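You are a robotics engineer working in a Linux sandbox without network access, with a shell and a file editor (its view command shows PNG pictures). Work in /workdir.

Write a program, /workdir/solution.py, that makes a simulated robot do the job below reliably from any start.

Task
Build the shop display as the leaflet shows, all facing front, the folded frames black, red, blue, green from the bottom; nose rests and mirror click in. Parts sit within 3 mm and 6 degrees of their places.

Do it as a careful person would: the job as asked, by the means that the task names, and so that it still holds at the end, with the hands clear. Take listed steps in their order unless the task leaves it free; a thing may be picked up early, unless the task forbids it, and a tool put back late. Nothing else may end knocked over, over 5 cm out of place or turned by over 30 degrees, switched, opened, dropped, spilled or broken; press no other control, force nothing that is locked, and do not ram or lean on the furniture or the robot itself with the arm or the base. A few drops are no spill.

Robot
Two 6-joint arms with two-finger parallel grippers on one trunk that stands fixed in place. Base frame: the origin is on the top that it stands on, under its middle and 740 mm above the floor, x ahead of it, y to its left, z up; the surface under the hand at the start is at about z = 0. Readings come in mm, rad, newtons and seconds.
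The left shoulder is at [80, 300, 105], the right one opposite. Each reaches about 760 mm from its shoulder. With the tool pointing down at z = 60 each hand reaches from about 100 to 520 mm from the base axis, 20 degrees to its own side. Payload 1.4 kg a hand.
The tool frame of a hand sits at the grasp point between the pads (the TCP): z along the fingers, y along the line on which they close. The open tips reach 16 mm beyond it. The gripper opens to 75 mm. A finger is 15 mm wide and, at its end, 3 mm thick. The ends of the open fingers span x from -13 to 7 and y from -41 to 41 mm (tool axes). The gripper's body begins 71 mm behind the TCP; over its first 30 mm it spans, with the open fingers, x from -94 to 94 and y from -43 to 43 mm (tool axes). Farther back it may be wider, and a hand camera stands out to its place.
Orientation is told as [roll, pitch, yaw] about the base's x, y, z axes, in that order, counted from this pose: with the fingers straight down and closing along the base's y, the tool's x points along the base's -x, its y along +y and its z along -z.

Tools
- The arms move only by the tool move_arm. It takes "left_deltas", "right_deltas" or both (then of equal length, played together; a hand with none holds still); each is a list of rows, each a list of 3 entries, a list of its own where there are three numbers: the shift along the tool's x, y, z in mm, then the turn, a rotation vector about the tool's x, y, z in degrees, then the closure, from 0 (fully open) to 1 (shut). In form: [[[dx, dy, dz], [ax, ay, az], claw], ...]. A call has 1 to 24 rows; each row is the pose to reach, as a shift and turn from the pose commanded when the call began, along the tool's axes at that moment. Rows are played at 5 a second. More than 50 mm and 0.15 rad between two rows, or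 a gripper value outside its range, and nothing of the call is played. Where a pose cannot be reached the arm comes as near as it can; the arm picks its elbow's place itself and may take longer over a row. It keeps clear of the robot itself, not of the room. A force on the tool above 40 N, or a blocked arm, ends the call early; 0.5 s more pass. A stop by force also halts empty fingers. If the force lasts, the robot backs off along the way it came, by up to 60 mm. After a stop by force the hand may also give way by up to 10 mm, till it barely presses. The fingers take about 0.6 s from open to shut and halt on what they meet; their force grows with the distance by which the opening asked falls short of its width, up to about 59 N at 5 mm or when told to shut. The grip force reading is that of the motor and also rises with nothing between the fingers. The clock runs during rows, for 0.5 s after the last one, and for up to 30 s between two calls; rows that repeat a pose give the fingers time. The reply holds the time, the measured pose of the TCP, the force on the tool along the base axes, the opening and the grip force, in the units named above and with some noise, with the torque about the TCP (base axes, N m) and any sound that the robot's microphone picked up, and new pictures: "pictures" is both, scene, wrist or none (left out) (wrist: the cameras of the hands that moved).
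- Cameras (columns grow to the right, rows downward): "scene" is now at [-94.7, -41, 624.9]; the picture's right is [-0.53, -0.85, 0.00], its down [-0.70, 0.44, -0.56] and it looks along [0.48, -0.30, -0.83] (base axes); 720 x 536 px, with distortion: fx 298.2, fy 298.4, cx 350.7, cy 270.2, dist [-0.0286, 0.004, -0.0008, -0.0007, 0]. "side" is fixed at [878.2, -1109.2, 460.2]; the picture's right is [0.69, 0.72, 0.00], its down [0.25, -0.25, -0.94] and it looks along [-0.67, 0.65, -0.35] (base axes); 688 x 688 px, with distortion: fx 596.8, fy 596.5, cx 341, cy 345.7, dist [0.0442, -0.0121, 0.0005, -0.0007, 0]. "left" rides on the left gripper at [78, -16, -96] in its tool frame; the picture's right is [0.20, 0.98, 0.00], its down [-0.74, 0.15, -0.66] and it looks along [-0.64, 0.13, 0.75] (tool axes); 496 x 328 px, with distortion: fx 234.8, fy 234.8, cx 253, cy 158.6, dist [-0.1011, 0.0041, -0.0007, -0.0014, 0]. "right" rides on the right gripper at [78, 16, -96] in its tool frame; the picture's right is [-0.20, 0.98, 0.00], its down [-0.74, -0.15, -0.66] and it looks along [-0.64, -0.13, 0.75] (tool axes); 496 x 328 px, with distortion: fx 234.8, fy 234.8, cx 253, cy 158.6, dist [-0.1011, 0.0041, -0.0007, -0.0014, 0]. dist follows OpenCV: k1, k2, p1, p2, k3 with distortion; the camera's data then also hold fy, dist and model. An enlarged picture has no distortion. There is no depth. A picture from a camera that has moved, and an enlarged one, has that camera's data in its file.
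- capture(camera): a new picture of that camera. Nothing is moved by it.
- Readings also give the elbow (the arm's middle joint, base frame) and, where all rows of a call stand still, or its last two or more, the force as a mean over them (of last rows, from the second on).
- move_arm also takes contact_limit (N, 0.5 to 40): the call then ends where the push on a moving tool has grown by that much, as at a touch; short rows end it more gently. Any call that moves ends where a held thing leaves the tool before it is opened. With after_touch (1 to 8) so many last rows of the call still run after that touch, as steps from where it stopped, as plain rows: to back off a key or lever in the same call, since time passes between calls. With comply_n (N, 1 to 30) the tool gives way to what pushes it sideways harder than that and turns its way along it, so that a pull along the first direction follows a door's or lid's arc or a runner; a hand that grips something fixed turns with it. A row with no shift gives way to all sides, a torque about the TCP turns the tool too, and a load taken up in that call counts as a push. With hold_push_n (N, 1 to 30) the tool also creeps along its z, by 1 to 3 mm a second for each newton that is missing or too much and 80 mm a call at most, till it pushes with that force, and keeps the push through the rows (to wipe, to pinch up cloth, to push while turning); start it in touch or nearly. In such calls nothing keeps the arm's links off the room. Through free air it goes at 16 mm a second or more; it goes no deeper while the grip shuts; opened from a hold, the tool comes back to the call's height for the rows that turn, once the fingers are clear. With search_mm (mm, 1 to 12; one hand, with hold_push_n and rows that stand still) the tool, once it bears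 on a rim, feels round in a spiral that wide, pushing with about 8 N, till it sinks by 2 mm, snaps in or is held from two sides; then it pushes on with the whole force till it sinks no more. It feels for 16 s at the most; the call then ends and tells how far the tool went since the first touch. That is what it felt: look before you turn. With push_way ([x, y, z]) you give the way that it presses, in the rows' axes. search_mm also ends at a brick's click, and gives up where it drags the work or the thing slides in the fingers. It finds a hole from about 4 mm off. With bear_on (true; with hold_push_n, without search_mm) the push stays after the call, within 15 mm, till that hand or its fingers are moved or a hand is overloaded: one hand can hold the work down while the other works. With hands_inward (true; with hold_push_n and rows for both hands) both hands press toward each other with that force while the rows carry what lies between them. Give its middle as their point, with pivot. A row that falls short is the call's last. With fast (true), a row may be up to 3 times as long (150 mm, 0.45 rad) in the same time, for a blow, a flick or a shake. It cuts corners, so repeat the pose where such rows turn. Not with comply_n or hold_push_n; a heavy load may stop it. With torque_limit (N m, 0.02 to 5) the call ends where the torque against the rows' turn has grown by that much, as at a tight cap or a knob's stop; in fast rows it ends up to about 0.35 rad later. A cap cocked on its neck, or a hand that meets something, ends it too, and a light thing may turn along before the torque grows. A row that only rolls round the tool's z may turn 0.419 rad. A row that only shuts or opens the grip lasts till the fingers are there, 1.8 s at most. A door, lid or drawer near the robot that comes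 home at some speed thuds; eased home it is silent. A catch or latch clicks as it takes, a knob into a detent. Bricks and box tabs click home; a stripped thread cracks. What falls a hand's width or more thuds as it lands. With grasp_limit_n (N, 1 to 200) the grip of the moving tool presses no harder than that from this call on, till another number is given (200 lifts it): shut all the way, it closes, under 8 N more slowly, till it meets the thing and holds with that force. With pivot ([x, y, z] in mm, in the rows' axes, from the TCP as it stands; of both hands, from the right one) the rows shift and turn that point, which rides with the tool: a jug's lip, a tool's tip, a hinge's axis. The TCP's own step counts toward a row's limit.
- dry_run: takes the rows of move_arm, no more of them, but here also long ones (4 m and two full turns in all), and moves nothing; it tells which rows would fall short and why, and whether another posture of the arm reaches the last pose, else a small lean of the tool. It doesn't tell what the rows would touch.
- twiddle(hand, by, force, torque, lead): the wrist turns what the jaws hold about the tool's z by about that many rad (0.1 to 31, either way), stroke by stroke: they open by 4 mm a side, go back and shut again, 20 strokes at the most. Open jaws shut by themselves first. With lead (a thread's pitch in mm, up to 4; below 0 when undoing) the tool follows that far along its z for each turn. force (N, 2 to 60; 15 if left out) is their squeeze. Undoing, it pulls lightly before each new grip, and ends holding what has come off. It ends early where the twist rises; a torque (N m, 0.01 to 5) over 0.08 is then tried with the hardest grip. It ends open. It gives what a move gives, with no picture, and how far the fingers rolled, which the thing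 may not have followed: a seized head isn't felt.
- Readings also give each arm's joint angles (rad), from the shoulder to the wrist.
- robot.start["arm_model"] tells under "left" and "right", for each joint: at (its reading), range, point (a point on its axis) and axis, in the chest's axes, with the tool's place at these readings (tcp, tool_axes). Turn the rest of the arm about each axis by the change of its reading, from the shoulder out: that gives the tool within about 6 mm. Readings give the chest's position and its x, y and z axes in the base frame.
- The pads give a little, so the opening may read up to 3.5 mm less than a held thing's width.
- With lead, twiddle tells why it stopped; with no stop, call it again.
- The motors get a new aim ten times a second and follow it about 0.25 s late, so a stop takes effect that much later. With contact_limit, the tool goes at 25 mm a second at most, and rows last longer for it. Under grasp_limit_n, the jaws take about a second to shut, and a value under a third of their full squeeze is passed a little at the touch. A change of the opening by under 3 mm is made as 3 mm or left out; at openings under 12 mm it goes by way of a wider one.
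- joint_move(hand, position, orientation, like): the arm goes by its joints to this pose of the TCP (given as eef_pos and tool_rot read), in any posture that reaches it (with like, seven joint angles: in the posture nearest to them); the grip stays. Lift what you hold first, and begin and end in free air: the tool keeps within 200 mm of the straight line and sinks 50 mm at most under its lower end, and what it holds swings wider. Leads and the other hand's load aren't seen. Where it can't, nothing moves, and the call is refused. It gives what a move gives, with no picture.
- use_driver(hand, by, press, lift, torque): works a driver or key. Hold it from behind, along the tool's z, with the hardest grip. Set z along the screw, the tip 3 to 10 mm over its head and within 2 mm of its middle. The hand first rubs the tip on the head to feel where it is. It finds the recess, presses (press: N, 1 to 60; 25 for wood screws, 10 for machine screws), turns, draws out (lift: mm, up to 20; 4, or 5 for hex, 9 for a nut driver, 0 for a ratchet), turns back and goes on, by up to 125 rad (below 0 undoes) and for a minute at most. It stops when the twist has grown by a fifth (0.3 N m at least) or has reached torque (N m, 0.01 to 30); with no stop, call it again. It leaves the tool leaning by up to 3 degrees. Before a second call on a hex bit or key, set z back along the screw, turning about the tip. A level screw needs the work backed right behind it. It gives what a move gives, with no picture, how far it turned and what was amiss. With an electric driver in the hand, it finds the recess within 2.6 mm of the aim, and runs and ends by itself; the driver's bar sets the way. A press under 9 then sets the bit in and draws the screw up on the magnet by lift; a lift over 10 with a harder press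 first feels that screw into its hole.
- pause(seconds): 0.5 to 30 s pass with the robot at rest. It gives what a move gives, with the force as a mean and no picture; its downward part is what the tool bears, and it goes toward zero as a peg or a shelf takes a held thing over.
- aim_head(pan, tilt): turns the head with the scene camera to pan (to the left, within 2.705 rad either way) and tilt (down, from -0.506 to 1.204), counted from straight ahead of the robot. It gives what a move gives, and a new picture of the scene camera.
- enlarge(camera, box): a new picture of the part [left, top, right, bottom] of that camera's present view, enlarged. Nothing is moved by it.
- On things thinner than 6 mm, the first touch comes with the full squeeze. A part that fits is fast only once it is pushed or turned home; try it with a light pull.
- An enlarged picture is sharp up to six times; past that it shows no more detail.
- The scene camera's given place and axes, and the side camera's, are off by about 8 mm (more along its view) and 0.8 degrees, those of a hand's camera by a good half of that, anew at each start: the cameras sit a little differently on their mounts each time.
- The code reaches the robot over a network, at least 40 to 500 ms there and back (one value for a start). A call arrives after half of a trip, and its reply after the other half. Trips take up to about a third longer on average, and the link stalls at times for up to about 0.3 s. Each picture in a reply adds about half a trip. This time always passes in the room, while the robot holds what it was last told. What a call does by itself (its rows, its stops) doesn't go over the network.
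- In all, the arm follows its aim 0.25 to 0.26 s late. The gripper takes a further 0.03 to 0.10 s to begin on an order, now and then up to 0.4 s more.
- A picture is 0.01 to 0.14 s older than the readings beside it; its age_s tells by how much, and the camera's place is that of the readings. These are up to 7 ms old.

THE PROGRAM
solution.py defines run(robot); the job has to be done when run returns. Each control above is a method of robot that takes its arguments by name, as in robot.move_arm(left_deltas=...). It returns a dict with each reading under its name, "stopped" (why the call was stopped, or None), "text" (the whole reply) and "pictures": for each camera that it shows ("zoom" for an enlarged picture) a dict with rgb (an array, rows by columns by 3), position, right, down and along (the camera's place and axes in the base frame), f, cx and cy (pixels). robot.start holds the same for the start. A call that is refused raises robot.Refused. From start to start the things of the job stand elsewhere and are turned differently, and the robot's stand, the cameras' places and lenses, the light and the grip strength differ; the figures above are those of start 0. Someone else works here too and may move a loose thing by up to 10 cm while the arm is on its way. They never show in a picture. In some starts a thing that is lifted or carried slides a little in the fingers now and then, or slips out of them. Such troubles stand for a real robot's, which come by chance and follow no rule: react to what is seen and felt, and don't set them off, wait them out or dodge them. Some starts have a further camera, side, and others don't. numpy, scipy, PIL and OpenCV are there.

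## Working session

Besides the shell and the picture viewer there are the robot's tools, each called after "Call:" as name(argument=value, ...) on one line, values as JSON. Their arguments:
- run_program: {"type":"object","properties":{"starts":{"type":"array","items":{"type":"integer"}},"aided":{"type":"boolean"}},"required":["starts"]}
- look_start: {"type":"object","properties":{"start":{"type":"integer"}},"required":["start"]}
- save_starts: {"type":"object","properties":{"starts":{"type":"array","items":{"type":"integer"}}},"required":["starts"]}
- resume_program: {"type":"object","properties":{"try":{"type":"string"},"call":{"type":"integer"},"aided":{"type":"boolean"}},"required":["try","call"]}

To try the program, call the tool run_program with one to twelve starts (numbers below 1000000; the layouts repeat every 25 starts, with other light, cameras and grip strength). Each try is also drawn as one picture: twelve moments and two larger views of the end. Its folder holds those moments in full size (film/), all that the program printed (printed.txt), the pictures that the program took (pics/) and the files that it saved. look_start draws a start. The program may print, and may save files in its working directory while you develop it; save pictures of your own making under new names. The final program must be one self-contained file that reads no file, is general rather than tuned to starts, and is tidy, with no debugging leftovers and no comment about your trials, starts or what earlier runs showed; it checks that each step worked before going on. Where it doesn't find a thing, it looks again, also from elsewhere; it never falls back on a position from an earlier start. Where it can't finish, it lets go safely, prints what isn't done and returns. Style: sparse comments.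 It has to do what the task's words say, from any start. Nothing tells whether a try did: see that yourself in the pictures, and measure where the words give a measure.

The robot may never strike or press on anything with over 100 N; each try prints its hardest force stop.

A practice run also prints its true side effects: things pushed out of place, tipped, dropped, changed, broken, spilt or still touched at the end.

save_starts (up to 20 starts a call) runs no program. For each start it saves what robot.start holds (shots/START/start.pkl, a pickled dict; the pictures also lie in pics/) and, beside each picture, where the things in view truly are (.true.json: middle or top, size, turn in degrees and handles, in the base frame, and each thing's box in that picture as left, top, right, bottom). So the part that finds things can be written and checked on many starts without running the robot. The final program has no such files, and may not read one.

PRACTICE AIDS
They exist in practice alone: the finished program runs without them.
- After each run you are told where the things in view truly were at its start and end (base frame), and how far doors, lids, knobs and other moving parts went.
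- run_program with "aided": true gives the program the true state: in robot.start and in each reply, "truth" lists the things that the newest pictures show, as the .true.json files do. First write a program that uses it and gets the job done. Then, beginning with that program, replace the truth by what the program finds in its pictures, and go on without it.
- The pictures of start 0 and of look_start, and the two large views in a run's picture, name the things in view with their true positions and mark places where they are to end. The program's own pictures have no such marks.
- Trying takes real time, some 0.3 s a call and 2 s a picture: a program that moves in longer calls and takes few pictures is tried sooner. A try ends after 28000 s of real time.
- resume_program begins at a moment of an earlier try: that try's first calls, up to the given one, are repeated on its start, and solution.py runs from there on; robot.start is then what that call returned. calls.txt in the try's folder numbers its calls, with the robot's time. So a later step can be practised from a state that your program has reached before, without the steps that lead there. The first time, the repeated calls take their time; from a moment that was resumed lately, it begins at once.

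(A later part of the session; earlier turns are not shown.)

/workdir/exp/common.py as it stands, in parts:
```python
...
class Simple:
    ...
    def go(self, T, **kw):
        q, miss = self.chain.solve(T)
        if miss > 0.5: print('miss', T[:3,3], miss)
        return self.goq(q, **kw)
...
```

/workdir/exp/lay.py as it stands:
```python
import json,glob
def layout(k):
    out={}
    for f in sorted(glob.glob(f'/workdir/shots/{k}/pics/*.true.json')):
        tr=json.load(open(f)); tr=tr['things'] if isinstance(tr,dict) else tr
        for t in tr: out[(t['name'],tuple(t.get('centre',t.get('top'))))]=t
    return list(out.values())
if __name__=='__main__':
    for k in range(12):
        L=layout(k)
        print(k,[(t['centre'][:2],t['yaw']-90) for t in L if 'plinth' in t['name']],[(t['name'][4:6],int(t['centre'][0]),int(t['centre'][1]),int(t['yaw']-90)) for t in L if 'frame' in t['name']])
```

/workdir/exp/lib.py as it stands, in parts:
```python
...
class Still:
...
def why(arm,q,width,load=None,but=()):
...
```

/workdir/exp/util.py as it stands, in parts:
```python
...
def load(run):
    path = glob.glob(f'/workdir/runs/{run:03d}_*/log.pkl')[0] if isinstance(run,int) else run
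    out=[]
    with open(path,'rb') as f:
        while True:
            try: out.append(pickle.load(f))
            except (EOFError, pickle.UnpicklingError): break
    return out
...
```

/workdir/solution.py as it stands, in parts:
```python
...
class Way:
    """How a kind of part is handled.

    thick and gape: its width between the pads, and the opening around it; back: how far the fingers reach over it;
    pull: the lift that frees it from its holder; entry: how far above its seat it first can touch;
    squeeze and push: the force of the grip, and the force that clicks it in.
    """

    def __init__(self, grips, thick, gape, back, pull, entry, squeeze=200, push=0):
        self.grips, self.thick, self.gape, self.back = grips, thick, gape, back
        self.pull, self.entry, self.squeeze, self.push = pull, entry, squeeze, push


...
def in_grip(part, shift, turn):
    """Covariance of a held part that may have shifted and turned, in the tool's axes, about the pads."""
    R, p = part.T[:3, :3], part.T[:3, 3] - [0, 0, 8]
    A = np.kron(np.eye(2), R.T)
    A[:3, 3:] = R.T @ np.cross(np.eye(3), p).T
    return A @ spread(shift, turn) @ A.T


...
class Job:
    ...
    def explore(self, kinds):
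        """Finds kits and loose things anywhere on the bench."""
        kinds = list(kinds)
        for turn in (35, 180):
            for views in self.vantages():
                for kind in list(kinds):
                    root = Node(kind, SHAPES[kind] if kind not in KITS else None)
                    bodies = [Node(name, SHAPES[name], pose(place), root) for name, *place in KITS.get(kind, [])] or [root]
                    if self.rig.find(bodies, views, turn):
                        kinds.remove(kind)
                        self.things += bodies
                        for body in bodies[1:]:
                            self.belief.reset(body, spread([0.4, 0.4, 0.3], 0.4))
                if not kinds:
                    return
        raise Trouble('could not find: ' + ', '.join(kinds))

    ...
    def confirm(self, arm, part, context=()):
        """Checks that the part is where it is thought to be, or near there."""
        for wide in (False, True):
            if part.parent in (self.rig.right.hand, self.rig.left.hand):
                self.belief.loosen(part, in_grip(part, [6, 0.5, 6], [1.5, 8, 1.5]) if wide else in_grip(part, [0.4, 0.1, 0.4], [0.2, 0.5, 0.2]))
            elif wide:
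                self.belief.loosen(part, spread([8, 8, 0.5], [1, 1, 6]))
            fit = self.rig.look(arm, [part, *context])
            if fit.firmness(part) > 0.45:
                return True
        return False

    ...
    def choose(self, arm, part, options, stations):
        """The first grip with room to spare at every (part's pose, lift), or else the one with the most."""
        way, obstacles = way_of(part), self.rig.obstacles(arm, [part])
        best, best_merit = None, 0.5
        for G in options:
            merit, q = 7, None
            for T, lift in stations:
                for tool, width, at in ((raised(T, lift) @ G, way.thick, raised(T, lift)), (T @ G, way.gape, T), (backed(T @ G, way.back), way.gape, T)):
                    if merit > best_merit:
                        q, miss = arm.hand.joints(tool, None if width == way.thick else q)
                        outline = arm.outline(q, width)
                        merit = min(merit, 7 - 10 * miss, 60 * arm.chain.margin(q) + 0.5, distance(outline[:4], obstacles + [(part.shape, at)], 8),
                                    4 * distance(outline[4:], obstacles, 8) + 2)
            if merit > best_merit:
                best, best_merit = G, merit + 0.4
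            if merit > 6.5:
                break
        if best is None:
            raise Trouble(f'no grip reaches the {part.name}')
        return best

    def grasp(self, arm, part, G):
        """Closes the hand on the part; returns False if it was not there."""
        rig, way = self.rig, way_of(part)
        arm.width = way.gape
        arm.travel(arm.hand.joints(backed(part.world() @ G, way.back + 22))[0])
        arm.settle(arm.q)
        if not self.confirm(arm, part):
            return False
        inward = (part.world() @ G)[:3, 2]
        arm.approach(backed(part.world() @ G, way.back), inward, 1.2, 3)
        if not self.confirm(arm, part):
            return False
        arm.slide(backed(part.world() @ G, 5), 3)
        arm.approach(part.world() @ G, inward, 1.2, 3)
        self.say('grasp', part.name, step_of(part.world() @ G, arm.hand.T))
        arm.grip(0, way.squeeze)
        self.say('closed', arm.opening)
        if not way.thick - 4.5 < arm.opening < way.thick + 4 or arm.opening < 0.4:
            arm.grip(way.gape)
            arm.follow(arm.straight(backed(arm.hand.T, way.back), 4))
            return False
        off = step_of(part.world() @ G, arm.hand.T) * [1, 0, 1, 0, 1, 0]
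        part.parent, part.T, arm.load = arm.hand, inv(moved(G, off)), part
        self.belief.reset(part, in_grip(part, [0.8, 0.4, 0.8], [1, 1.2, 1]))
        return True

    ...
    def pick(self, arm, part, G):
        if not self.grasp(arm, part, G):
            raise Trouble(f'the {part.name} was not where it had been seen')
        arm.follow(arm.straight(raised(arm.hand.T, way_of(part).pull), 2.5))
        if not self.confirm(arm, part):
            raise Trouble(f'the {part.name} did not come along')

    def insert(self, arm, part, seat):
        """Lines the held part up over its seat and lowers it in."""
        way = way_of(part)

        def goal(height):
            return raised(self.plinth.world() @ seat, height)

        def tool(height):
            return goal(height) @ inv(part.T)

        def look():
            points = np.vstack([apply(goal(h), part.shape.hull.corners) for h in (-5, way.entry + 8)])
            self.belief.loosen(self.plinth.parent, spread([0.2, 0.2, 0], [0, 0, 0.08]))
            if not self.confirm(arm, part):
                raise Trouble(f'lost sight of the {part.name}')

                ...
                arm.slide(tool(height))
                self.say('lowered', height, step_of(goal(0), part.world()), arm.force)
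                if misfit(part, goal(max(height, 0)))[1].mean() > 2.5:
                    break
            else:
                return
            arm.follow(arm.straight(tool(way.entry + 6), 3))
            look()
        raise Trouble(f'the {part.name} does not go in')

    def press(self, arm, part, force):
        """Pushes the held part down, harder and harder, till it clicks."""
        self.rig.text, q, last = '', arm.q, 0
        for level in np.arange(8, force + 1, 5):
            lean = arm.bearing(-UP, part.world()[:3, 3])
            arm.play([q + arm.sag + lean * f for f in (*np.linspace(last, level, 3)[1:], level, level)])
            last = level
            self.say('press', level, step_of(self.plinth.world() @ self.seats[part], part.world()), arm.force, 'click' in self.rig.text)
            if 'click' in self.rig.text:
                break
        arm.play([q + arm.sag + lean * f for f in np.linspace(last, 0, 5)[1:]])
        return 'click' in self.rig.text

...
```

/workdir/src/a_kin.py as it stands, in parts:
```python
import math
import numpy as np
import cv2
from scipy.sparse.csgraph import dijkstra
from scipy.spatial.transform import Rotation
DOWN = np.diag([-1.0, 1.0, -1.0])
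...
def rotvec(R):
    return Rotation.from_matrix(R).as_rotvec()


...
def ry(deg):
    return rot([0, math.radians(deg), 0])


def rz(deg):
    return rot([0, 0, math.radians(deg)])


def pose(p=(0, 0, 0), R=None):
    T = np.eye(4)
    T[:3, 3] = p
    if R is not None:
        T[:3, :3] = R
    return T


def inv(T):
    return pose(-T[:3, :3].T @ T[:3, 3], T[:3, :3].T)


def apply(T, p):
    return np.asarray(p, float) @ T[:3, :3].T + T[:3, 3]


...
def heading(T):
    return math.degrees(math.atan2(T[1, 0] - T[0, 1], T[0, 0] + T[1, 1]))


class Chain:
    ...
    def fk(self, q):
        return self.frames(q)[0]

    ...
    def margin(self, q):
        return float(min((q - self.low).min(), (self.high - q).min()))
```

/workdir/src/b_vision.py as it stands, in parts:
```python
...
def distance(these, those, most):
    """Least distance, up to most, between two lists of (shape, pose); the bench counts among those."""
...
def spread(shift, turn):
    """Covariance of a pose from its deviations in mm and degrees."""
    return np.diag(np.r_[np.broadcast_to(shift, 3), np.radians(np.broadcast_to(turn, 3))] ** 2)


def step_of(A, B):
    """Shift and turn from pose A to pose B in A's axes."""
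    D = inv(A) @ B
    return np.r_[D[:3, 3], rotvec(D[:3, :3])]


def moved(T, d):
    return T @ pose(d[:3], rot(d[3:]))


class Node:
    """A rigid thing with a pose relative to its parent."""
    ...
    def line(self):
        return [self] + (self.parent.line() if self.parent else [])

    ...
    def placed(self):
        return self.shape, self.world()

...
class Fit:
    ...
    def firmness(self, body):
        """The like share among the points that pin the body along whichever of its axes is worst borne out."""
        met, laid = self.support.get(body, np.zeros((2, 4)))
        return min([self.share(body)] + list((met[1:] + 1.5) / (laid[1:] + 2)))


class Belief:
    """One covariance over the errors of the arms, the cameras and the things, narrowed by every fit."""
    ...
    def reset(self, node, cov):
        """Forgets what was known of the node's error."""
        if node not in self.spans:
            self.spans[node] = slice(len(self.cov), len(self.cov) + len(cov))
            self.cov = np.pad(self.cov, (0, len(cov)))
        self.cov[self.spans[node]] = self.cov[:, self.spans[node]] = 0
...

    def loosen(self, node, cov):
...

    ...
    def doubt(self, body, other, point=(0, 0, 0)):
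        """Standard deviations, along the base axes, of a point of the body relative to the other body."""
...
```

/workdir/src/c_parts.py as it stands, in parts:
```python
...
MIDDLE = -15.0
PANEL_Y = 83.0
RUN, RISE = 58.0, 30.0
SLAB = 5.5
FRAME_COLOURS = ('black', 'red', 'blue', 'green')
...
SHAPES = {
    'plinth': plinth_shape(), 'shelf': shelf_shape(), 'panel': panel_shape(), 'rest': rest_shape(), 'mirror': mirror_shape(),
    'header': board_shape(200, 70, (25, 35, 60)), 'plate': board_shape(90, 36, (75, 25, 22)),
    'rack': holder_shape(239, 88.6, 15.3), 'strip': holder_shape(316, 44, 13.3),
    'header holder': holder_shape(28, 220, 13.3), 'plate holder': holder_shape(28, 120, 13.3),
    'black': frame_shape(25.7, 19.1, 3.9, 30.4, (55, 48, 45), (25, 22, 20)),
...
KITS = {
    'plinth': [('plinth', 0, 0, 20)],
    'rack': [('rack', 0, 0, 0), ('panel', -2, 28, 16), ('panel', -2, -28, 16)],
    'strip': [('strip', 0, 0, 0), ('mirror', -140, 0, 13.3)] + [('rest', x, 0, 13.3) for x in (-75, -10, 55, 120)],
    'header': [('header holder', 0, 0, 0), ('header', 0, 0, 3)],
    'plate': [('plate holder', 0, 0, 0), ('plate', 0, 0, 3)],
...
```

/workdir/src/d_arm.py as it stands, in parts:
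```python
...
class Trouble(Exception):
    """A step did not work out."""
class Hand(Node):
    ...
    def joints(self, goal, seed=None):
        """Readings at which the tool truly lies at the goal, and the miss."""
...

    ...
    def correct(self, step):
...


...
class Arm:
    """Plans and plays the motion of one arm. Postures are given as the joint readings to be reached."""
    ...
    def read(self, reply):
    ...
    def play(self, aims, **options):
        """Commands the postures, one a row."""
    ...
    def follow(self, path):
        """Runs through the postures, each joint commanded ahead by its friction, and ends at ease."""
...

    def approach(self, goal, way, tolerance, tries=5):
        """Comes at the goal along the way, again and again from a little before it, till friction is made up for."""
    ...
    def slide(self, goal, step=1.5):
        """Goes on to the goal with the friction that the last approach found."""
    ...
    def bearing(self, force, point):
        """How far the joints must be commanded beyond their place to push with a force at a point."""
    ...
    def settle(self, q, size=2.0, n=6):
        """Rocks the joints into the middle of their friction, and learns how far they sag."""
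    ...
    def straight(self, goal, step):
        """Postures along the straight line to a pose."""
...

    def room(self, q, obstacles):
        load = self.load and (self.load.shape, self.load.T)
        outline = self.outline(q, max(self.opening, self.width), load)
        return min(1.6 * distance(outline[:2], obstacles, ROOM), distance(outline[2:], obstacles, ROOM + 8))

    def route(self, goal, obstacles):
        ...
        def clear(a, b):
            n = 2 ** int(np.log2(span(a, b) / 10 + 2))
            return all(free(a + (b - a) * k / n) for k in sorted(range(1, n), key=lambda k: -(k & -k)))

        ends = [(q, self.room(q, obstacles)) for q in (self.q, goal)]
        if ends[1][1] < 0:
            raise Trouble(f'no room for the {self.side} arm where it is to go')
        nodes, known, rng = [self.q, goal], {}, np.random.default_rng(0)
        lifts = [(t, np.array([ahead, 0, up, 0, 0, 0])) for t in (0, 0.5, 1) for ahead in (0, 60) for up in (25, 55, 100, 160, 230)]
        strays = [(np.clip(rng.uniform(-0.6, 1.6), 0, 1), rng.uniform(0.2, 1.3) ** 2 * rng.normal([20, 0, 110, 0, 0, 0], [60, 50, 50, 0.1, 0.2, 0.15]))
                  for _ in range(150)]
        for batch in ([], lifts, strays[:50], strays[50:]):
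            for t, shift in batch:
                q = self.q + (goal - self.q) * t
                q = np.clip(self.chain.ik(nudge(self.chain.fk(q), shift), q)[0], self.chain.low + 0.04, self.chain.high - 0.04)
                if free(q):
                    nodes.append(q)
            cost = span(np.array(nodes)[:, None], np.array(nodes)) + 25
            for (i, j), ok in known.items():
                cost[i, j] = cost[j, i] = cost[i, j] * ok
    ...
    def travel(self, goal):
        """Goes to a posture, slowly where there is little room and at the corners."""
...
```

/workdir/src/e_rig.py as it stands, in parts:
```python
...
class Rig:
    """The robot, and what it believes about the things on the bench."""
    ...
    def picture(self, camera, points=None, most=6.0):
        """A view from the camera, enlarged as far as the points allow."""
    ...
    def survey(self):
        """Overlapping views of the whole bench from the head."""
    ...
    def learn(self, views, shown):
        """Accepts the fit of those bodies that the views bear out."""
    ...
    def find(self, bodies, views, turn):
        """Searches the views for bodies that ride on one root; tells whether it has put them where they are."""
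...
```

```bash
cd /workdir && cp src/f_job.py old/f_job_v1.py && cat > src/f_job.py <<'E'


# ---------------------------------------------------------------- how each part is held and fitted

UP = np.array([0, 0, 1.0])
Grip = namedtuple('Grip', 'T thick gape')


def raised(T, height):
    return pose(UP * height) @ T


def backed(T, distance):
    return T @ pose([0, 0, -distance])


def leaned(part, T, degrees):
    """The part's pose with its front tipped up, and its lowest corner as high as before."""
    R = ry(-degrees)
    return T @ pose(UP * (part.shape.low[2] - (part.shape.hull.corners @ R[2]).min()), R)


def grips(pads, yaws, tilts, thick, gape):
    """The plainest first: the tool's pose in the part's frame, the width between the pads, and the opening around it."""
    found = [(2 * k + 6 * i + abs(tilt - tilts[0]) / 3, pose(pad, rz(yaw) @ ry(tilt) @ DOWN) @ pose([0, 0, -8]))
             for k, pad in enumerate(pads) for i, yaw in enumerate(yaws) for tilt in tilts]
    return [Grip(T, thick, gape) for _, T in sorted(found, key=lambda grip: grip[0])]


class Way:
    """How a kind of part is handled.

    back: how far the fingers reach over it; pull: the lift that frees it from its holder;
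    entry: how far above its seat it first can touch; leans: the angles at which it goes in;
    squeeze and push: the force of the grip, and the most that clicking it in may take.
    """

    def __init__(self, grips, back, pull, entry, leans=(0,), squeeze=200, push=0):
        self.grips, self.back, self.pull, self.entry = grips, back, pull, entry
        self.leans, self.squeeze, self.push = leans, squeeze, push


WAYS = {
    'panel': Way(grips([(22, 0, 32), (-5, 0, 60)], [0], [0, 8, -8], 8, 26), 42, 26, 12),
    'shelf': Way(grips([(0, y, 10.5) for y in (0, -25, 25, -48, 48, -62)], [90, -90], [0, -10, 10, -20, 20, -28], 44, 55),
                 16, 16, 10.2, (0, 3, 6)),
    'rest': Way(grips([(0, 0, 15)], [90, -90], [0, -10, 10, -20], 11, 22) + grips([(0, 0, 11)], [0], [-15, -25, -35], 20, 31),
                18, 14, 5, push=38),
    'plate': Way(grips([(0, 0, 29), (0, 25, 29)], [-90, 90], [0, -10, 10, -20, -30], 4, 16), 22, 20, 12),
    'header': Way(grips([(0, y, 60) for y in (-60, -75, -45)], [90], [0, -10, -20], 4, 20), 24, 20, 22),
    'mirror': Way(grips([(0, 0, z) for z in (100, 90, 110)], [-90], [-60, -50, -70], 7.6, 30), 25, 18, 10, push=38),
    'frame': Way(grips([(-6, -48, 35), (-6, -60, 35)], [-90], [-15, -25, -35, -5, -45], 11.5, 22), 18, 15, 14, (0, 4, 8), squeeze=10),
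}
HEADER_FROM_THE_SIDE = grips([(0, y, 58) for y in (75, 88, 65)], [-90], [-65, -55, -75], 4, 20)
HANDOVER = pose([330, -30, 70])
PARKED = {'right': np.array([-1.0, 0, 1.5, 1.4, 1.57, 0]), 'left': np.array([0.3, 0, 1.5, 1.4, 1.57, 0])}


def way_of(part):
    return WAYS['frame' if part.name in FRAME_COLOURS else part.name]


def in_grip(part, shift, turn):
    """Covariance of a held part that may have shifted and turned, in the tool's axes, about the pads."""
    R, p = part.T[:3, :3], part.T[:3, 3] - [0, 0, 8]
    A = np.kron(np.eye(2), R.T)
    A[:3, 3:] = R.T @ np.cross(np.eye(3), p).T
    return A @ spread(shift, turn) @ A.T


def misfit(part, goal):
    """How far the part's lower corners lie from where they would be at the goal: the most sideways, and the mean height."""
    corners = part.shape.hull.corners
    corners = corners[corners[:, 2] < 1]
    d = apply(part.world(), corners) - apply(goal, corners)
    return np.linalg.norm(d[:, :2], axis=1).max(), d[:, 2].mean()


# ---------------------------------------------------------------- the job

class Job:
    def __init__(self, robot):
        self.rig = Rig(robot)
        self.belief, self.things = self.rig.belief, self.rig.things
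        self.right, self.left = self.rig.arms
        self.seats, self.vacant, self.plinth = {}, [], None

    def say(self, *words):
        pass

    def loose(self, name):
        return [thing for thing in self.things if thing.name == name and thing not in self.seats]

    def park(self, arm):
        if np.abs(arm.q - PARKED[arm.side]).max() > 0.1:
            arm.travel(PARKED[arm.side])

    # ------------------------------------------------------------ finding things

    def vantages(self):
        """Views of the bench: as the arms stand, then with the right arm turned this way and that."""
        rig, arm = self.rig, self.right
        yield rig.survey()
        for turn, lean in ((-1.0, 0), (1.3, 0.5), (-0.6, 0), (-1.35, 0.2), (0.7, 0)):
            q = PARKED['right'] + [turn + 1, lean, -lean, 0.2 * lean, 0, 0]
            if arm.room(q, rig.obstacles(arm)) > 10:
                arm.travel(q)
                yield rig.survey() + [rig.picture(arm.camera)]

    def explore(self, kinds):
        """Finds kits and loose things anywhere on the bench."""
        kinds = list(kinds)
        for turn in (35, 180):
            for views in self.vantages():
                for kind in list(kinds):
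                    root = Node(kind, SHAPES[kind] if kind not in KITS else None)
                    bodies = [Node(name, SHAPES[name], pose(place), root) for name, *place in KITS.get(kind, [])] or [root]
                    if self.rig.find(bodies, views, turn):
                        kinds.remove(kind)
                        self.things += bodies
                        for body in bodies[1:]:
                            self.belief.reset(body, spread([0.4, 0.4, 0.3], 0.4))
                if not kinds:
                    return
        raise Trouble('could not find: ' + ', '.join(kinds))

    def glance(self, arm, target, yaw=0, tilt=0):
        """Looks down on things well known, which tells the arm's errors."""
        arm.travel(arm.hand.joints(pose(np.r_[target[:2], 150], rz(yaw) @ ry(tilt) @ DOWN))[0])
        arm.settle(arm.q)
        return self.rig.learn([self.rig.picture(arm.camera)], self.things)

    def confirm(self, arm, part, context=()):
        """Checks that the part is where it is thought to be, or near there."""
        for wide in (False, True):
            if part.parent in (self.right.hand, self.left.hand):
                self.belief.loosen(part, in_grip(part, [6, 0.5, 6], [1.5, 8, 1.5]) if wide else in_grip(part, [0.4, 0.1, 0.4], [0.2, 0.5, 0.2]))
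            elif wide:
                self.belief.loosen(part, spread([8, 8, 0.5], [1, 1, 6]))
            fit = self.rig.look(arm, [part, *context])
            if fit.firmness(part) > 0.45:
                return True
        return False

    # ------------------------------------------------------------ choosing grips

    def rate(self, arm, part, grip, T, lift, floor=0):
        """Room, up to 7, that a grip leaves with the part at T: lifted, set down, and let go. It stops at the floor."""
        obstacles = self.rig.obstacles(arm, [part] + self.right.bodies() + self.left.bodies())
        merit, q = 7, None
        for at, back, width in ((raised(T, lift), 0, grip.thick), (T, way_of(part).back, grip.gape), (T, 0, grip.gape)):
            q, miss = arm.hand.joints(backed(at @ grip.T, back), q)
            merit = min(merit, 7.5 - 10 * miss, 60 * arm.chain.margin(q) + 0.5)
            if merit > floor:
                outline = arm.outline(q, width)
                merit = min(merit, distance(outline[:4], obstacles + [(part.shape, at)], 8), 4 * distance(outline[4:], obstacles, 8) + 2)
            if merit <= floor:
                break
        return merit

    def rate_seat(self, arm, part, grip, T, floor=0):
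        """The like room at a seat, and the lean of the part that gives it."""
        way, best = way_of(part), (floor, 0)
        for lean in way.leans:
            if best[0] < 7 - lean / 2.5:
                best = max(best, (self.rate(arm, part, grip, leaned(part, T, lean), way.entry + 3, best[0]) - lean / 2.5, lean))
        return best

    def choose(self, arm, part, start, end, options=None):
        """The room and the grip with which the part is best taken at one pose and set at another."""
        way, best = way_of(part), (0.5, None)
        for grip in options or way.grips:
            floor = best[0] + 0.3
            merit = self.rate(arm, part, grip, start, way.pull, floor) if floor < 7 else 0
            if merit > floor:
                merit = min(merit, self.rate_seat(arm, part, grip, end, floor)[0])
            if merit > floor:
                best = merit, grip
        return best

    # ------------------------------------------------------------ handling

    def grasp(self, arm, part, grip):
        """Closes the hand on the part; returns False if it was not there."""
        way = way_of(part)
        arm.width = grip.gape
        arm.travel(arm.reached([backed(part.world() @ grip.T, way.back + more) for more in (22, 12, 5)]))
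        arm.settle(arm.q)
        if not self.confirm(arm, part):
            return False
        inward = (part.world() @ grip.T)[:3, 2]
        arm.approach(backed(part.world() @ grip.T, way.back), inward, 1.2, 3)
        if not self.confirm(arm, part):
            return False
        arm.slide(backed(part.world() @ grip.T, 5), 3)
        arm.approach(part.world() @ grip.T, inward, 1.2, 3)
        self.say('grasp', part.name, step_of(part.world() @ grip.T, arm.hand.T))
        arm.grip(0, way.squeeze)
        self.say('closed', arm.opening)
        if not grip.thick - 4.5 < arm.opening < grip.thick + 4 or arm.opening < 0.4:
            arm.grip(grip.gape)
            arm.follow(arm.straight(backed(arm.hand.T, way.back), 4))
            return False
        off = step_of(part.world() @ grip.T, arm.hand.T) * [1, 0, 1, 0, 1, 0]
        self.vacant.append(Node(part.name, None, part.T, part.parent))
        part.parent, part.T, arm.load, arm.hold = arm.hand, inv(moved(grip.T, off)), part, grip
        self.belief.reset(part, in_grip(part, [0.8, 0.4, 0.8], [1, 1.2, 1]))
        return True

    def release(self, arm):
        """Lets go of the load and draws the fingers back."""
        way = way_of(arm.load)
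        arm.grip(arm.hold.thick)
        arm.grip(arm.hold.gape)
        arm.load = None
        arm.follow(arm.straight(backed(arm.hand.T, way.back), 3))

    def pick(self, arm, part, grip):
        if not grip:
            raise Trouble(f'no grip reaches the {part.name}')
        self.park(self.left if arm is self.right else self.right)
        if not self.grasp(arm, part, grip):
            raise Trouble(f'the {part.name} was not where it had been seen')
        arm.follow(arm.straight(raised(arm.hand.T, way_of(part).pull), 2.5))
        if not self.confirm(arm, part):
            raise Trouble(f'the {part.name} did not come along')
        self.say('held', step_of(inv(grip.T), part.T))

    def insert(self, arm, part, seat):
        """Lines the held part up over its seat and lowers it in."""
        way = way_of(part)
        lean = self.rate_seat(arm, part, arm.hold._replace(T=inv(part.T)), seat.world())[1]

        def goal(height):
            return raised(leaned(part, seat.world(), lean), height)

        def tool(height):
            return goal(height) @ inv(part.T)

        def look():
            if seat.parent:
                self.belief.loosen(seat.line()[-1], spread([0.2, 0.2, 0], [0, 0, 0.08]))
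            if not self.confirm(arm, part):
                raise Trouble(f'lost sight of the {part.name}')

        arm.travel(arm.reached([tool(way.entry + more) for more in (12, 8, 5)]))
        arm.settle(arm.q, 1.7)
        look()
        for attempt in range(4):
            for _ in range(3):
                arm.approach(tool(way.entry + 2.5), -UP, 0.7)
                look()
                self.say('hover', lean, misfit(part, goal(0))[0], step_of(goal(way.entry + 2.5), part.world()), self.belief.doubt(part, seat))
                if misfit(part, goal(0))[0] < 0.9:
                    break
            for height in (way.entry - 4, -1):
                arm.slide(tool(height))
                self.say('lowered', height, step_of(goal(0), part.world()), arm.force)
                if misfit(part, goal(max(height, 0)))[1] > 2.5:
                    break
            else:
                return
            arm.follow(arm.straight(tool(way.entry + 5), 3))
            look()
        raise Trouble(f'the {part.name} does not go in')

    def press(self, arm, part, seat):
        """Pushes the held part down, harder and harder, till it clicks."""
        self.rig.text, q, last = '', arm.q, 0
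        for level in np.arange(8, way_of(part).push + 1, 5):
            lean = arm.bearing(-UP, part.world()[:3, 3])
            arm.play([q + arm.sag + lean * f for f in (*np.linspace(last, level, 3)[1:], level, level)])
            last = level
            self.say('press', level, step_of(seat.world(), part.world()), arm.force, 'click' in self.rig.text)
            if 'click' in self.rig.text:
                break
        arm.play([q + arm.sag + lean * f for f in np.linspace(last, 0, 5)[1:]])
        return 'click' in self.rig.text

    def place(self, arm, part, seat, final=True):
        self.rig.text = ''
        self.insert(arm, part, seat)
        if final and way_of(part).push and 'click' not in self.rig.text:
            self.press(arm, part, seat)
        self.release(arm)
        part.parent, part.T = seat.parent, seat.T.copy()
        self.belief.reset(part, spread(1.2, 1.2))
        fit = self.rig.look(arm, [part])
        self.say('seated', part.name, step_of(seat.T, part.T), fit.firmness(part))
        if final:
            self.seats[part] = seat
            self.belief.reset(part, spread(0.3, 0.3))

    def relay(self, part, seat):
        """Has the left hand bring the part to a vacated place from which the right one can fit it; returns that grip."""
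        plans = []
        for spot in self.vacant:
            others = [thing.placed() for thing in self.things if thing is not part]
            if spot.name == part.name and distance([(part.shape, raised(spot.world(), 6))], others, 1) > 0:
                first, second = self.choose(self.left, part, part.world(), spot.world()), self.choose(self.right, part, spot.world(), seat.world())
                plans.append((min(first[0], second[0]), first[1], second[1], spot))
        merit, first, second, spot = max(plans, key=lambda plan: plan[0], default=(0, None, None, None))
        return merit, first, second, spot

    def fit(self, name, seat, arm):
        """Fits the farthest part of that name for which there is room."""
        parts = sorted(self.loose(name), key=lambda part: -part.world()[0, 3] if name != 'panel' else -part.world()[1, 3])
        best = 0, None, parts[0]
        for part in parts:
            if best[0] < 5:
                best = max(best, (*self.choose(arm, part, part.world(), seat.world()), part), key=lambda plan: plan[0])
        merit, grip, part = best
        self.say('plan', name, merit, part.world()[:3, 3])
        if merit < 3 and name in ('shelf', 'rest'):
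            better, first, second, spot = self.relay(parts[-1], seat)
            if better > merit + 1:
                part, grip = parts[-1], second
                self.say('relay', better, spot.world()[:3, 3])
                self.pick(self.left, part, first)
                self.place(self.left, part, spot, final=False)
        self.pick(arm, part, grip)
        self.place(arm, part, seat)

    def seated(self, name, level):
        return [part for part in self.seats if part.name == name][level]

    # ------------------------------------------------------------ the leaflet's steps

    def begin(self):
        self.explore(['strip', 'plinth', 'rack'] + ['shelf'] * 4 + ['header', 'plate'])
        self.plinth = self.loose('plinth')[0]
        shelves = np.mean([shelf.world()[:3, 3] for shelf in self.loose('shelf')], 0)
        self.glance(self.left, self.loose('strip')[0].world()[:3, 3] + [30, 40, 0], -40)
        self.glance(self.left, shelves + [0, 60, 0], -95, -25)
        self.park(self.left)
        self.glance(self.right, shelves)
        self.glance(self.right, apply(self.plinth.world(), [-20, 0, 0]), 40)

    def panel(self, side):
        self.fit('panel', Node('seat', None, pose([-11.5, MIDDLE + side * PANEL_Y, 0]), self.plinth), self.right)

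    def frames(self):
        self.explore(FRAME_COLOURS)

    def shelf(self, level):
        self.fit('shelf', Node('seat', None, pose([93.6 - RUN * level, MIDDLE, 16 + RISE * level]), self.plinth), self.right)

    def rest(self, level):
        self.fit('rest', Node('seat', None, pose([12, 0, SLAB]), self.seated('shelf', level)), self.right)

    def plate(self):
        self.fit('plate', Node('seat', None, pose([132, MIDDLE, -12]), self.plinth), self.right)

    def header(self):
        """The right hand takes it from its holder and hands it to the left one, which alone reaches its seat."""
        part, seat = self.loose('header')[0], Node('seat', None, pose([-127.5, MIDDLE, 139]), self.plinth)
        self.pick(self.right, part, self.choose(self.right, part, part.world(), HANDOVER)[1])
        self.right.travel(self.right.hand.joints(HANDOVER @ inv(part.T))[0])
        self.right.settle(self.right.q)
        grip = self.choose(self.left, part, part.world(), seat.world(), HEADER_FROM_THE_SIDE)[1]
        if not grip or not self.grasp(self.left, part, grip):
            raise Trouble('the header could not be handed over')
        self.release(self.right)
        self.park(self.right)
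        self.place(self.left, part, seat)

    def mirror(self):
        self.fit('mirror', Node('seat', None, pose([-90, 100, 0]), self.plinth), self.left)

    def frame(self, level):
        self.fit(FRAME_COLOURS[level], Node('seat', None, pose(), self.seated('rest', level)), self.right)

    def steps(self):
        return ([('begin',), ('panel', 1), ('panel', -1), ('frames',)] + [('shelf', k) for k in range(4)]
                + [('rest', k) for k in range(4)] + [('plate',), ('header',), ('mirror',)] + [('frame', k) for k in range(4)])
E
python - <<'E'
s=open('/workdir/src/a_kin.py').read()
s=s.replace("import math\n","import math\nfrom collections import namedtuple\n\n",1)
open('/workdir/src/a_kin.py','w').write(s)
s=open('/workdir/src/d_arm.py').read()
s=s.replace("""    def room(self, q, obstacles):""","""    def reached(self, poses):
        \"\"\"Posture for the first of the poses that the joints reach with ease, else for the last.\"\"\"
        for T in poses:
            q, miss = self.hand.joints(T)
            if miss < 0.5 and self.chain.margin(q) > 0.04:
                break
        return q

    def room(self, q, obstacles):""")
open('/workdir/src/d_arm.py','w').write(s)
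E
cat > exp/p1.py <<'E'
from lib import *
from lay import layout
import time,sys
def world(k,upto=0):
    Rig.learn=lambda *a:None
    job=Job(Still(k))
    def add(kind,T):
        root=Node(kind,None,T)
        B=[Node(name,SHAPES[name],pose(pl),root) for name,*pl in KITS.get(kind,[(kind,0,0,0)])]; job.things+=B
        if kind not in KITS: B[0].T,B[0].parent=T,None
        return B
    for n,p in (('rack',[285,-530,0]),('plate',[115,-685,0]),('header',[115,-65,0]),('strip',[280,95,0])): add(n,pose(p))
    sq=['black','green']
    for t in layout(k):
        T=pose(t['centre'][:2]+[0],rz(t['yaw']-90)); n=t['name']
        if 'plinth' in n: job.plinth=add('plinth',T)[0]
        if 'shelf' in n: add('shelf',T)
        if 'frame' in n: add('red' if 'oval' in n else 'blue' if 'round' in n else sq.pop(0),T@pose([4.3,0,0]))
    return job
def desc(g):
    G=g.T; pad=apply(G,[0,0,8]); yaw=round(math.degrees(math.atan2(-G[0,1],G[1,1])))
    return '(%d,%d,%d)w%dt%d'%(*pad.round(),yaw,round(math.degrees(rotvec(rz(-yaw)@G[:3,:3]@DOWN)[1])))
_t=Arm.travel
def tr(a,q):
    a.goal=q; t=time.time()
    try: _t(a,q)
    except Trouble as e:
        print('\n   !!',e)
        for p in (a.q,q): print('       ',p,why(a,p,a.width,a.load and (a.load.shape,a.load.T)))
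        a.follow([q])
    if time.time()-t>3: print('[%.0fs]'%(time.time()-t),end='')
Arm.travel=tr
def fo(a,p):
    a.hand.q=p[-1]; a.hand.correct(0); a.opening=a.width
    for finger, s in zip(a.fingers, (1, -1)): finger.T = pose([0, s * a.opening / 2, 0])
Arm.follow=fo
Arm.settle=lambda *a:None
Arm.approach=Arm.slide=lambda a,g,*k:a.follow([a.straight(g,5)[-1]])
def gr(a,w,f=None):
    a.width=w; a.opening=w or a.thick
    if not w: a.follow=lambda p:(fo(a,p),setattr(a,'opening',a.thick))
    else: a.__dict__.pop('follow',None)
Arm.grip=gr
Job.confirm=lambda *a:True
Job.press=lambda *a:True
Belief.reset=Belief.loosen=Belief.fade=lambda *a:None
Belief.doubt=lambda *a:0
Rig.look=lambda *a:type('F',(),{'firmness':lambda s,b:1})()
_g=Job.grasp
def g2(s,arm,part,grip): arm.thick=grip.thick; print(arm.side[0]+desc(grip),end=' '); return _g(s,arm,part,grip)
Job.grasp=g2
def say(s,*w):
    if w[0]=='plan': print('|',w[1],'%.1f'%w[2],'x%d'%w[3][0],end=' ')
    if w[0]=='relay': print('RELAY %.1f x%d'%(w[1],w[2][0]),end=' ')
    if w[0]=='hover' and w[1]: print('L%d'%w[1],end=' ')
Job.say=say
if __name__=='__main__':
  for k in sys.argv[1:]:
    k,*p=map(int,k.split(',')); job=world(k); t=time.time()
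    if p: job.plinth.parent.T=pose([p[0],p[1],0],rz(p[2]))
    print(k,job.plinth.world()[:2,3],'%.0f'%heading(job.plinth.world()))
    for s in job.steps():
        try:
            if s[0] not in('begin','frames'): getattr(job,s[0])(*s[1:])
        except Trouble as e: print('\n   FAIL',s,e); break
    print('\n  %.0fs'%(time.time()-t),flush=True)
E
cd exp; (python p1.py 0 > /tmp/a.txt 2>&1 &  python p1.py 9 > /tmp/b.txt 2>&1; wait); cat /tmp/a.txt /tmp/b.txt
```

```text
0 [ 316. -324.] 0
| panel 7.0 x283 r(22,0,32)w0t0 | panel 7.0 x283 r(22,0,32)w0t0 | shelf 7.0 x400 r(0,0,10)w90t0 | shelf 7.0 x336 r(0,0,10)w90t0 | shelf 7.0 x274 r(0,0,10)w90t0 | shelf 6.8 x193 r(0,-62,10)w90t20 | rest 6.6 x400 r(0,0,15)w90t-20 
   !! no clear way for the right arm
        [ 0.03 -0.37  2.09  1.43  1.92 -1.54] m0.11(J4) f1-shelf:5.0 f2-shelf:5.2 f1-panel:13.6 f2-panel:13.6
        [ 0.82  0.93  0.66  1.28  1.33 -0.72] m0.26(J4) upper-panel:11.8 wrist-finger:20.5
[7s]
   !! no clear way for the right arm
        [ 0.84  0.97  0.66  1.22  1.34 -0.7 ] m0.31(J4) load-strip:9.0 wrist-finger:11.2 upper-panel:13.8 f2-strip:19.4
        [-0.16  0.38  1.51  1.29  1.22 -1.74] m0.24(J4) load-shelf:7.1 f1-shelf:14.5 f2-shelf:14.5
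| rest 6.7 x335 r(0,0,15)w90t-10 
   !! no room for the right arm where it is to go
        [-0.17  0.39  1.51  1.3   1.22 -1.76] m0.24(J4) f1-rest:5.6 f2-rest:5.7 f2-shelf:13.6 f1-shelf:17.0
        [ 0.97  0.91  0.67  1.4   1.47 -0.59] m0.14(J4) wrist-finger:-34.0 wrist-left hand:-15.3 hand-finger:9.0
| rest 6.7 x270 r(0,0,15)w90t-10 
   !! no room for the right arm where it is to go
        [-0.1   0.13  1.72  1.31  1.4  -1.67] m0.23(J4) f1-rest:5.7 f2-rest:5.7 f2-shelf:16.4 f1-shelf:17.9
        [ 1.09  0.69  1.06  1.22  1.49 -0.48] m0.31(J4) wrist-finger:-31.7 wrist-left hand:-21.3 hand-finger:11.0 f2-finger:21.5

   !! no clear way for the right arm
        [ 1.1   0.72  1.11  1.14  1.49 -0.47] m0.40(J4) wrist-finger:-25.5 wrist-left hand:-9.1 load-strip:9.0 hand-finger:19.6
        [-0.1  -0.09  1.82  1.42  1.4  -1.68] m0.11(J4) load-shelf:7.1 f1-shelf:16.2 f2-shelf:16.2
| rest 0.5 x205 RELAY 6.2 x400 l(0,0,15)w-90t0 
   !! no room for the left arm where it is to go
        [0.3  0.   1.5  1.4  1.57 0.  ] m0.14(J4) 
        [ 1.04  0.08  1.93  1.12  1.57 -0.53] m0.41(J4) hand-mirror:18.1 f2-mirror:21.7
r(0,0,11)w0t-25 
   !! no room for the right arm where it is to go
        [-1.    0.    1.5   1.4   1.57  0.  ] m0.14(J4) 
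        [0.94 0.85 0.83 1.18 1.92 0.89] m0.36(J4) wrist-finger:-23.4 wrist-left hand:-11.9 wrist-finger:10.1
| plate 7.0 x115 r(0,0,29)w-90t0 r(0,-60,60)w90t-10 l(0,75,58)w-90t-65 | mirror 7.0 x140 l(0,0,100)w-90t-60 
   !! no clear way for the left arm
        [ 1.26  0.32  1.41  0.27  1.29 -0.13] m1.26(J5) f1-header:12.3 f2-header:12.4
        [ 0.42 -0.97  2.5   0.99  0.65 -0.85] m0.55(J4) f2-mirror:17.3 f1-mirror:19.0
| black 7.0 x279 r(-6,-48,35)w-90t-15 | red 0.5 x438 
   FAIL ('frame', 1) no grip reaches the red

  20s
9 [ 266. -331.] -1
| panel 7.0 x283 r(22,0,32)w0t0 | panel 7.0 x283 r(22,0,32)w0t0 | shelf 5.7 x329 r(0,-48,10)w90t-20 | shelf 7.0 x256 r(0,0,10)w90t-10 | shelf 7.0 x188 r(0,0,10)w90t0 | shelf 0.5 x410 RELAY 1.5 x188 l(0,25,10)w-90t-10 r(0,-62,10)w90t20 | rest 7.0 x205 r(0,0,15)w90t0 
   !! no room for the right arm where it is to go
        [-0.   -0.57  2.19  1.52  1.92 -1.55] m0.02(J4) f1-shelf:5.0 f2-shelf:5.2 f1-panel:13.6 f2-panel:13.6
        [ 1.25  0.81  0.87  1.45  1.57 -0.32] m0.09(J4) wrist-left hand:-4.8 upper-panel:13.0 hand-mirror:18.2 wrist-finger:21.6

   !! no clear way for the right arm
        [ 1.25  0.8   0.99  1.34  1.57 -0.32] m0.20(J4) load-strip:9.0 upper-panel:12.5 wrist-left hand:14.0 hand-mirror:16.9
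        [-0.01  0.16  1.81  1.15  1.57 -1.57] m0.38(J4) load-shelf:7.1 upper-panel:14.4 f1-shelf:19.1 f2-shelf:19.1
| rest 4.4 x270 r(0,0,15)w90t-20 
   !! no room for the right arm where it is to go
        [-0.01  0.16  1.81  1.15  1.57 -1.57] m0.38(J4) f1-rest:6.0 f2-rest:6.0 upper-panel:14.4 f1-shelf:19.1
        [ 1.05  0.49  1.4   0.93  1.4  -0.5 ] m0.60(J4) wrist-finger:-0.4 upper-panel:5.0 wrist-left hand:9.0
| rest 2.9 x335 RELAY 7.0 x205 l(0,0,15)w-90t0 r(0,0,15)w90t0 
   !! no room for the right arm where it is to go
        [-1.    0.    1.5   1.4   1.57  0.  ] m0.14(J4) 
        [ 1.25  0.81  0.87  1.45  1.57 -0.32] m0.09(J4) wrist-left hand:-4.8 upper-panel:13.0 hand-mirror:18.2 wrist-finger:20.9

   !! no clear way for the right arm
        [ 1.25  0.8   0.99  1.34  1.57 -0.32] m0.20(J4) load-strip:9.0 upper-panel:12.5 wrist-left hand:14.0 hand-mirror:16.9
        [-0.01 -0.29  2.    1.42  1.57 -1.56] m0.11(J4) load-shelf:7.1 f1-shelf:19.1 f2-shelf:19.1 upper-panel:19.7
| rest 0.5 x400 RELAY 2.9 x335 l(0,0,15)w-90t0 r(0,0,11)w0t-35 
   !! no room for the right arm where it is to go
        [-1.    0.    1.5   1.4   1.57  0.  ] m0.14(J4) 
        [1.13 0.58 1.34 0.91 2.12 1.04] m0.62(J4) wrist-left hand:-2.6 wrist-finger:0.9 upper-panel:7.0 hand-mirror:9.1
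| plate 7.0 x115 r(0,0,29)w-90t0 r(0,-60,60)w90t-20 l(0,75,58)w-90t-65 
   !! no clear way for the left arm
        [ 0.4  -0.06  2.15  0.34  0.58 -0.78] m0.54(J5) 
        [ 1.38  0.39  1.21  0.38  1.38 -0.09] m1.16(J4) load-right hand:10.8 load-panel:12.0 load-panel:12.0 hand-link:13.4
[4s]| mirror 7.0 x140 l(0,0,100)w-90t-60 
   !! no clear way for the left arm
        [ 1.37  0.29  1.45  0.24  1.37 -0.09] m1.29(J4) f1-header:12.3 f2-header:12.4
        [ 0.42 -0.97  2.5   0.98  0.65 -0.85] m0.55(J4) f2-mirror:17.3 f1-mirror:19.0
| black 0.5 x265 
   FAIL ('frame', 0) no grip reaches the black

  22s
```

```bash
cd /workdir && python - <<'E'
s=open('/workdir/src/f_job.py').read()
s=s.replace("np.array([0.3, 0, 1.5","np.array([-0.4, 0, 1.5")
open('/workdir/src/f_job.py','w').write(s)
s=open('/workdir/src/d_arm.py').read()
s=s.replace("""        lifts = [(t, np.array([ahead, 0, up, 0, 0, 0])) for t in (0, 0.5, 1) for ahead in (0, 60) for up in (25, 55, 100, 160, 230)]
""","""        lifts = [(t, np.array([ahead, 0, up, 0, 0, 0])) for t in (0, 0.5, 1) for ahead in (0, 60) for up in (25, 55, 100, 160, 230)]
        lifts += [(t, np.r_[-back * self.chain.fk(nodes[t])[:3, 2] + [ahead, 0, 0], 0, 0, 0])
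                  for t in (0, 1) for back, ahead in ((30, 0), (60, 0), (60, 60), (60, 130), (130, 0))]
""")
open('/workdir/src/d_arm.py','w').write(s)
E
cd exp; cat > p6.py <<'E'
from p1 import *
for k in range(12):
    job=world(k); arm=job.right
    for p,s in zip(job.loose('panel'),(1,-1)): p.parent,p.T=job.plinth,pose([-11.5,MIDDLE+s*PANEL_Y,0])
    h=job.loose('header')[0]; h.parent,h.T=job.plinth,pose([-127.5,-15,139])
    p=job.loose('plate')[0]; p.parent,p.T=job.plinth,pose([132,-15,-12])
    for c in FRAME_COLOURS:
        f=job.loose(c)[0]; W=f.world()
        r=[job.rate(arm,f,g,W,15,0) for g in WAYS['frame'].grips]
        if max(r)<6.5:
            print(k,c,W[:2,3].round(),round(heading(W)),np.round(r,0))
            for g in WAYS['frame'].grips[:1]:
                q,m=arm.hand.joints(W@g.T); print('    ',desc(g),'%.1f'%m,q,why(arm,q,22,but=[f]))
        job.things.remove(f)
print([desc(g) for g in WAYS['frame'].grips])
E
python p6.py
```

```text
0 red [ 438. -629.] 2 [-110. -184.  -10. -340.  -22. -376.  -18.  -23.   -6.   -9.]
     (-6,-48,35)w-90t-15 10.6 [-0.79  1.25  0.15  1.53  1.75  0.73] m0.01(J4) upper-panel:-32.9 upper-header:-32.3 f2-bench:21.9
1 red [ 434. -654.] 0 [-233. -326.  -26. -408.  -54. -473.  -28.  -34.  -13.  -16.]
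     (-6,-48,35)w-90t-15 22.9 [-0.83  1.27  0.13  1.52  1.75  0.73] m0.02(J4) upper-panel:-32.5 upper-header:-31.1 f2-bench:17.7 f1-bench:17.9
1 green [ 335. -735.] -31 [-195. -197.   -3. -357.  -56. -366.  -15.  -16.   -7.   -8.]
     (-6,-48,35)w-90t-15 12.6 [-1.09  1.26  0.13  1.54  1.8   1.01] m0.00(J4) upper-panel:-1.6 upper-header:0.6 f2-bench:20.3 f1-bench:21.5
2 red [ 390. -672.] -10 [-104. -123.  -23. -335.  -32. -343.   -3.   -8.  -34.  -33.]
     (-6,-48,35)w-90t-15 5.4 [-0.92  1.22  0.2   1.52  1.76  0.81] m0.02(J4) upper-panel:-32.0 upper-header:-22.0
2 green [ 313. -718.] 11 [-118. -216.  -21. -358.  -28. -438.  -19.   -3.   -8.  -11.]
     (-6,-48,35)w-90t-15 7.4 [-1.07  1.25  0.16  1.46  1.65  0.3 ] m0.07(J4) upper-panel:-30.8 upper-header:-22.3
3 red [ 425. -713.] 23 [ -658.  -756.  -275.  -902.  -373. -1017.   -18.   -32.   -20.   -27.]
     (-6,-48,35)w-90t-15 62.1 [-0.88  1.32  0.1   1.44  1.64  0.28] m0.07(J3) upper-panel:-31.1 upper-header:-22.0 f2-bench:1.5 f1-bench:1.6
4 red [ 429. -648.] -8 [-137. -175.  -33. -346.  -32. -368.   -8.  -14.  -26.  -28.]
     (-6,-48,35)w-90t-15 10.4 [-0.83  1.26  0.14  1.54  1.77  0.86] m0.00(J4) upper-panel:-31.5 upper-header:-26.1 f2-green:12.4 f2-bench:21.1
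4 green [ 367. -724.] -17 [-261. -341.  -67. -423. -128. -482.  -14.  -16.   -1.   -4.]
     (-6,-48,35)w-90t-15 27.8 [-1.02  1.28  0.12  1.54  1.77  0.83] m0.00(J4) upper-panel:-8.1 upper-header:-4.7 f2-bench:15.9 f1-bench:16.2
5 red [ 428. -660.] -1 [-232. -324.  -33. -406.  -51. -471.  -11.  -17.  -31.  -32.]
     (-6,-48,35)w-90t-15 22.7 [-0.84  1.27  0.13  1.52  1.75  0.73] m0.02(J4) upper-panel:-31.6 upper-header:-20.6 f2-green:6.5 f2-bench:17.8
5 green [ 381. -719.] 8 [-436. -528.  -80. -618. -169. -719.  -17.  -24.  -20.   -2.]
     (-6,-48,35)w-90t-15 39.4 [-0.97  1.29  0.12  1.46  1.69  0.45] m0.07(J4) upper-panel:-24.2 upper-header:-16.5 f2-bench:12.4 f1-bench:12.6
6 red [ 406. -738.] 6 [-680. -768. -334. -876. -422. -981.  -30.  -68.  -23.   -4.]
     (-6,-48,35)w-90t-15 64.3 [-0.95  1.32  0.1   1.46  1.7   0.5 ] m0.07(J3) upper-panel:-21.5 upper-header:-16.7 f2-green:-9.5 f2-bench:0.9
7 red [ 446. -681.] -4 [-488. -561. -224. -587. -290. -666.  -22.   -0.  -23.  -20.]
     (-6,-48,35)w-90t-15 45.9 [-0.85  1.3   0.11  1.52  1.76  0.78] m0.02(J4) upper-panel:-32.7 upper-header:-21.3 f2-green:2.6 f2-bench:10.2
7 green [ 379. -729.] -9 [-439. -516. -147. -550. -219. -630.  -16.  -26.  -25.  -28.]
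     (-6,-48,35)w-90t-15 40.0 [-1.    1.29  0.11  1.51  1.75  0.71] m0.03(J4) upper-panel:-26.9 upper-header:-22.7 f2-bench:12.1 f1-bench:12.4
8 red [ 448. -627.] -4 [-136. -183.  -23. -346.  -31. -373.  -28.   -2.  -30.  -32.]
     (-6,-48,35)w-90t-15 11.7 [-0.78  1.26  0.14  1.54  1.77  0.85] m0.00(J4) upper-panel:-30.9 upper-header:-23.2 f2-bench:20.9 f1-bench:21.2
8 green [ 358. -700.] 10 [-190. -284.  -13. -401.  -22. -487.   -9.  -15.    1.   -2.]
     (-6,-48,35)w-90t-15 14.5 [-0.98  1.26  0.15  1.47  1.68  0.4 ] m0.07(J4) upper-panel:-21.2 upper-header:-20.0 f2-bench:20.6 f1-bench:20.7
9 black [ 265. -699.] -19 [ -5. -11.  -9.  -5. -11. -55.  -4.  -5.  -1.  -1.]
     (-6,-48,35)w-90t-15 0.0 [-1.17  0.8   1.    1.13  1.75  0.71] m0.41(J4) upper-header:-18.5 upper-panel:-4.5
9 red [ 424. -723.] -5 [-645. -719. -353. -764. -424. -853.  -56. -122.   -8.  -13.]
     (-6,-48,35)w-90t-15 60.8 [-0.92  1.32  0.1   1.5   1.74  0.72] m0.04(J4) upper-panel:-29.5 upper-header:-10.4 f2-green:-2.3 f2-bench:1.9
9 green [ 366. -674.] -13 [ -32. -244.   -3. -166.  -10. -343.  -33.  -32.  -31.  -31.]
     (-6,-48,35)w-90t-15 0.0 [-0.96  1.03  0.58  1.34  1.77  0.82] m0.20(J4) upper-panel:-32.8 upper-header:-25.3
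10 red [ 443. -638.] 1 [-185. -270.   -2. -377.  -12. -433.  -19.  -16.  -30.  -28.]
     (-6,-48,35)w-90t-15 18.8 [-0.79  1.26  0.14  1.52  1.75  0.74] m0.01(J4) upper-header:-17.4 upper-panel:-12.5 f2-bench:19.1 f1-bench:19.2
10 green [ 362. -698.] 20 [-213. -313.   -4. -440.  -20. -525.  -21.  -25.   -9.  -12.]
     (-6,-48,35)w-90t-15 16.8 [-0.96  1.26  0.15  1.46  1.64  0.26] m0.08(J4) upper-panel:-30.9 upper-header:-28.0 f2-bench:19.8 f1-bench:19.9
11 black [ 312. -711.] 3 [ -39. -133.  -18. -312.   -1. -356.   -2.   -5.    5.    3.]
     (-6,-48,35)w-90t-15 0.0 [-1.07  1.15  0.35  1.39  1.68  0.43] m0.15(J4) upper-panel:-28.9 upper-header:-27.6 f2-green:11.9
11 red [ 420. -701.] 28 [-558. -658. -166. -798. -267. -914.  -20.  -12.  -28.  -34.]
     (-6,-48,35)w-90t-15 51.9 [-0.87  1.31  0.11  1.44  1.63  0.21] m0.08(J3) upper-panel:-26.9 upper-header:-16.0 f2-bench:4.5 f1-bench:4.5
['(-6,-48,35)w-90t-15', '(-6,-60,35)w-90t-15', '(-6,-48,35)w-90t-25', '(-6,-48,35)w-90t-5', '(-6,-60,35)w-90t-25', '(-6,-60,35)w-90t-5', '(-6,-48,35)w-90t-35', '(-6,-60,35)w-90t-35', '(-6,-48,35)w-90t-45', '(-6,-60,35)w-90t-45']
```

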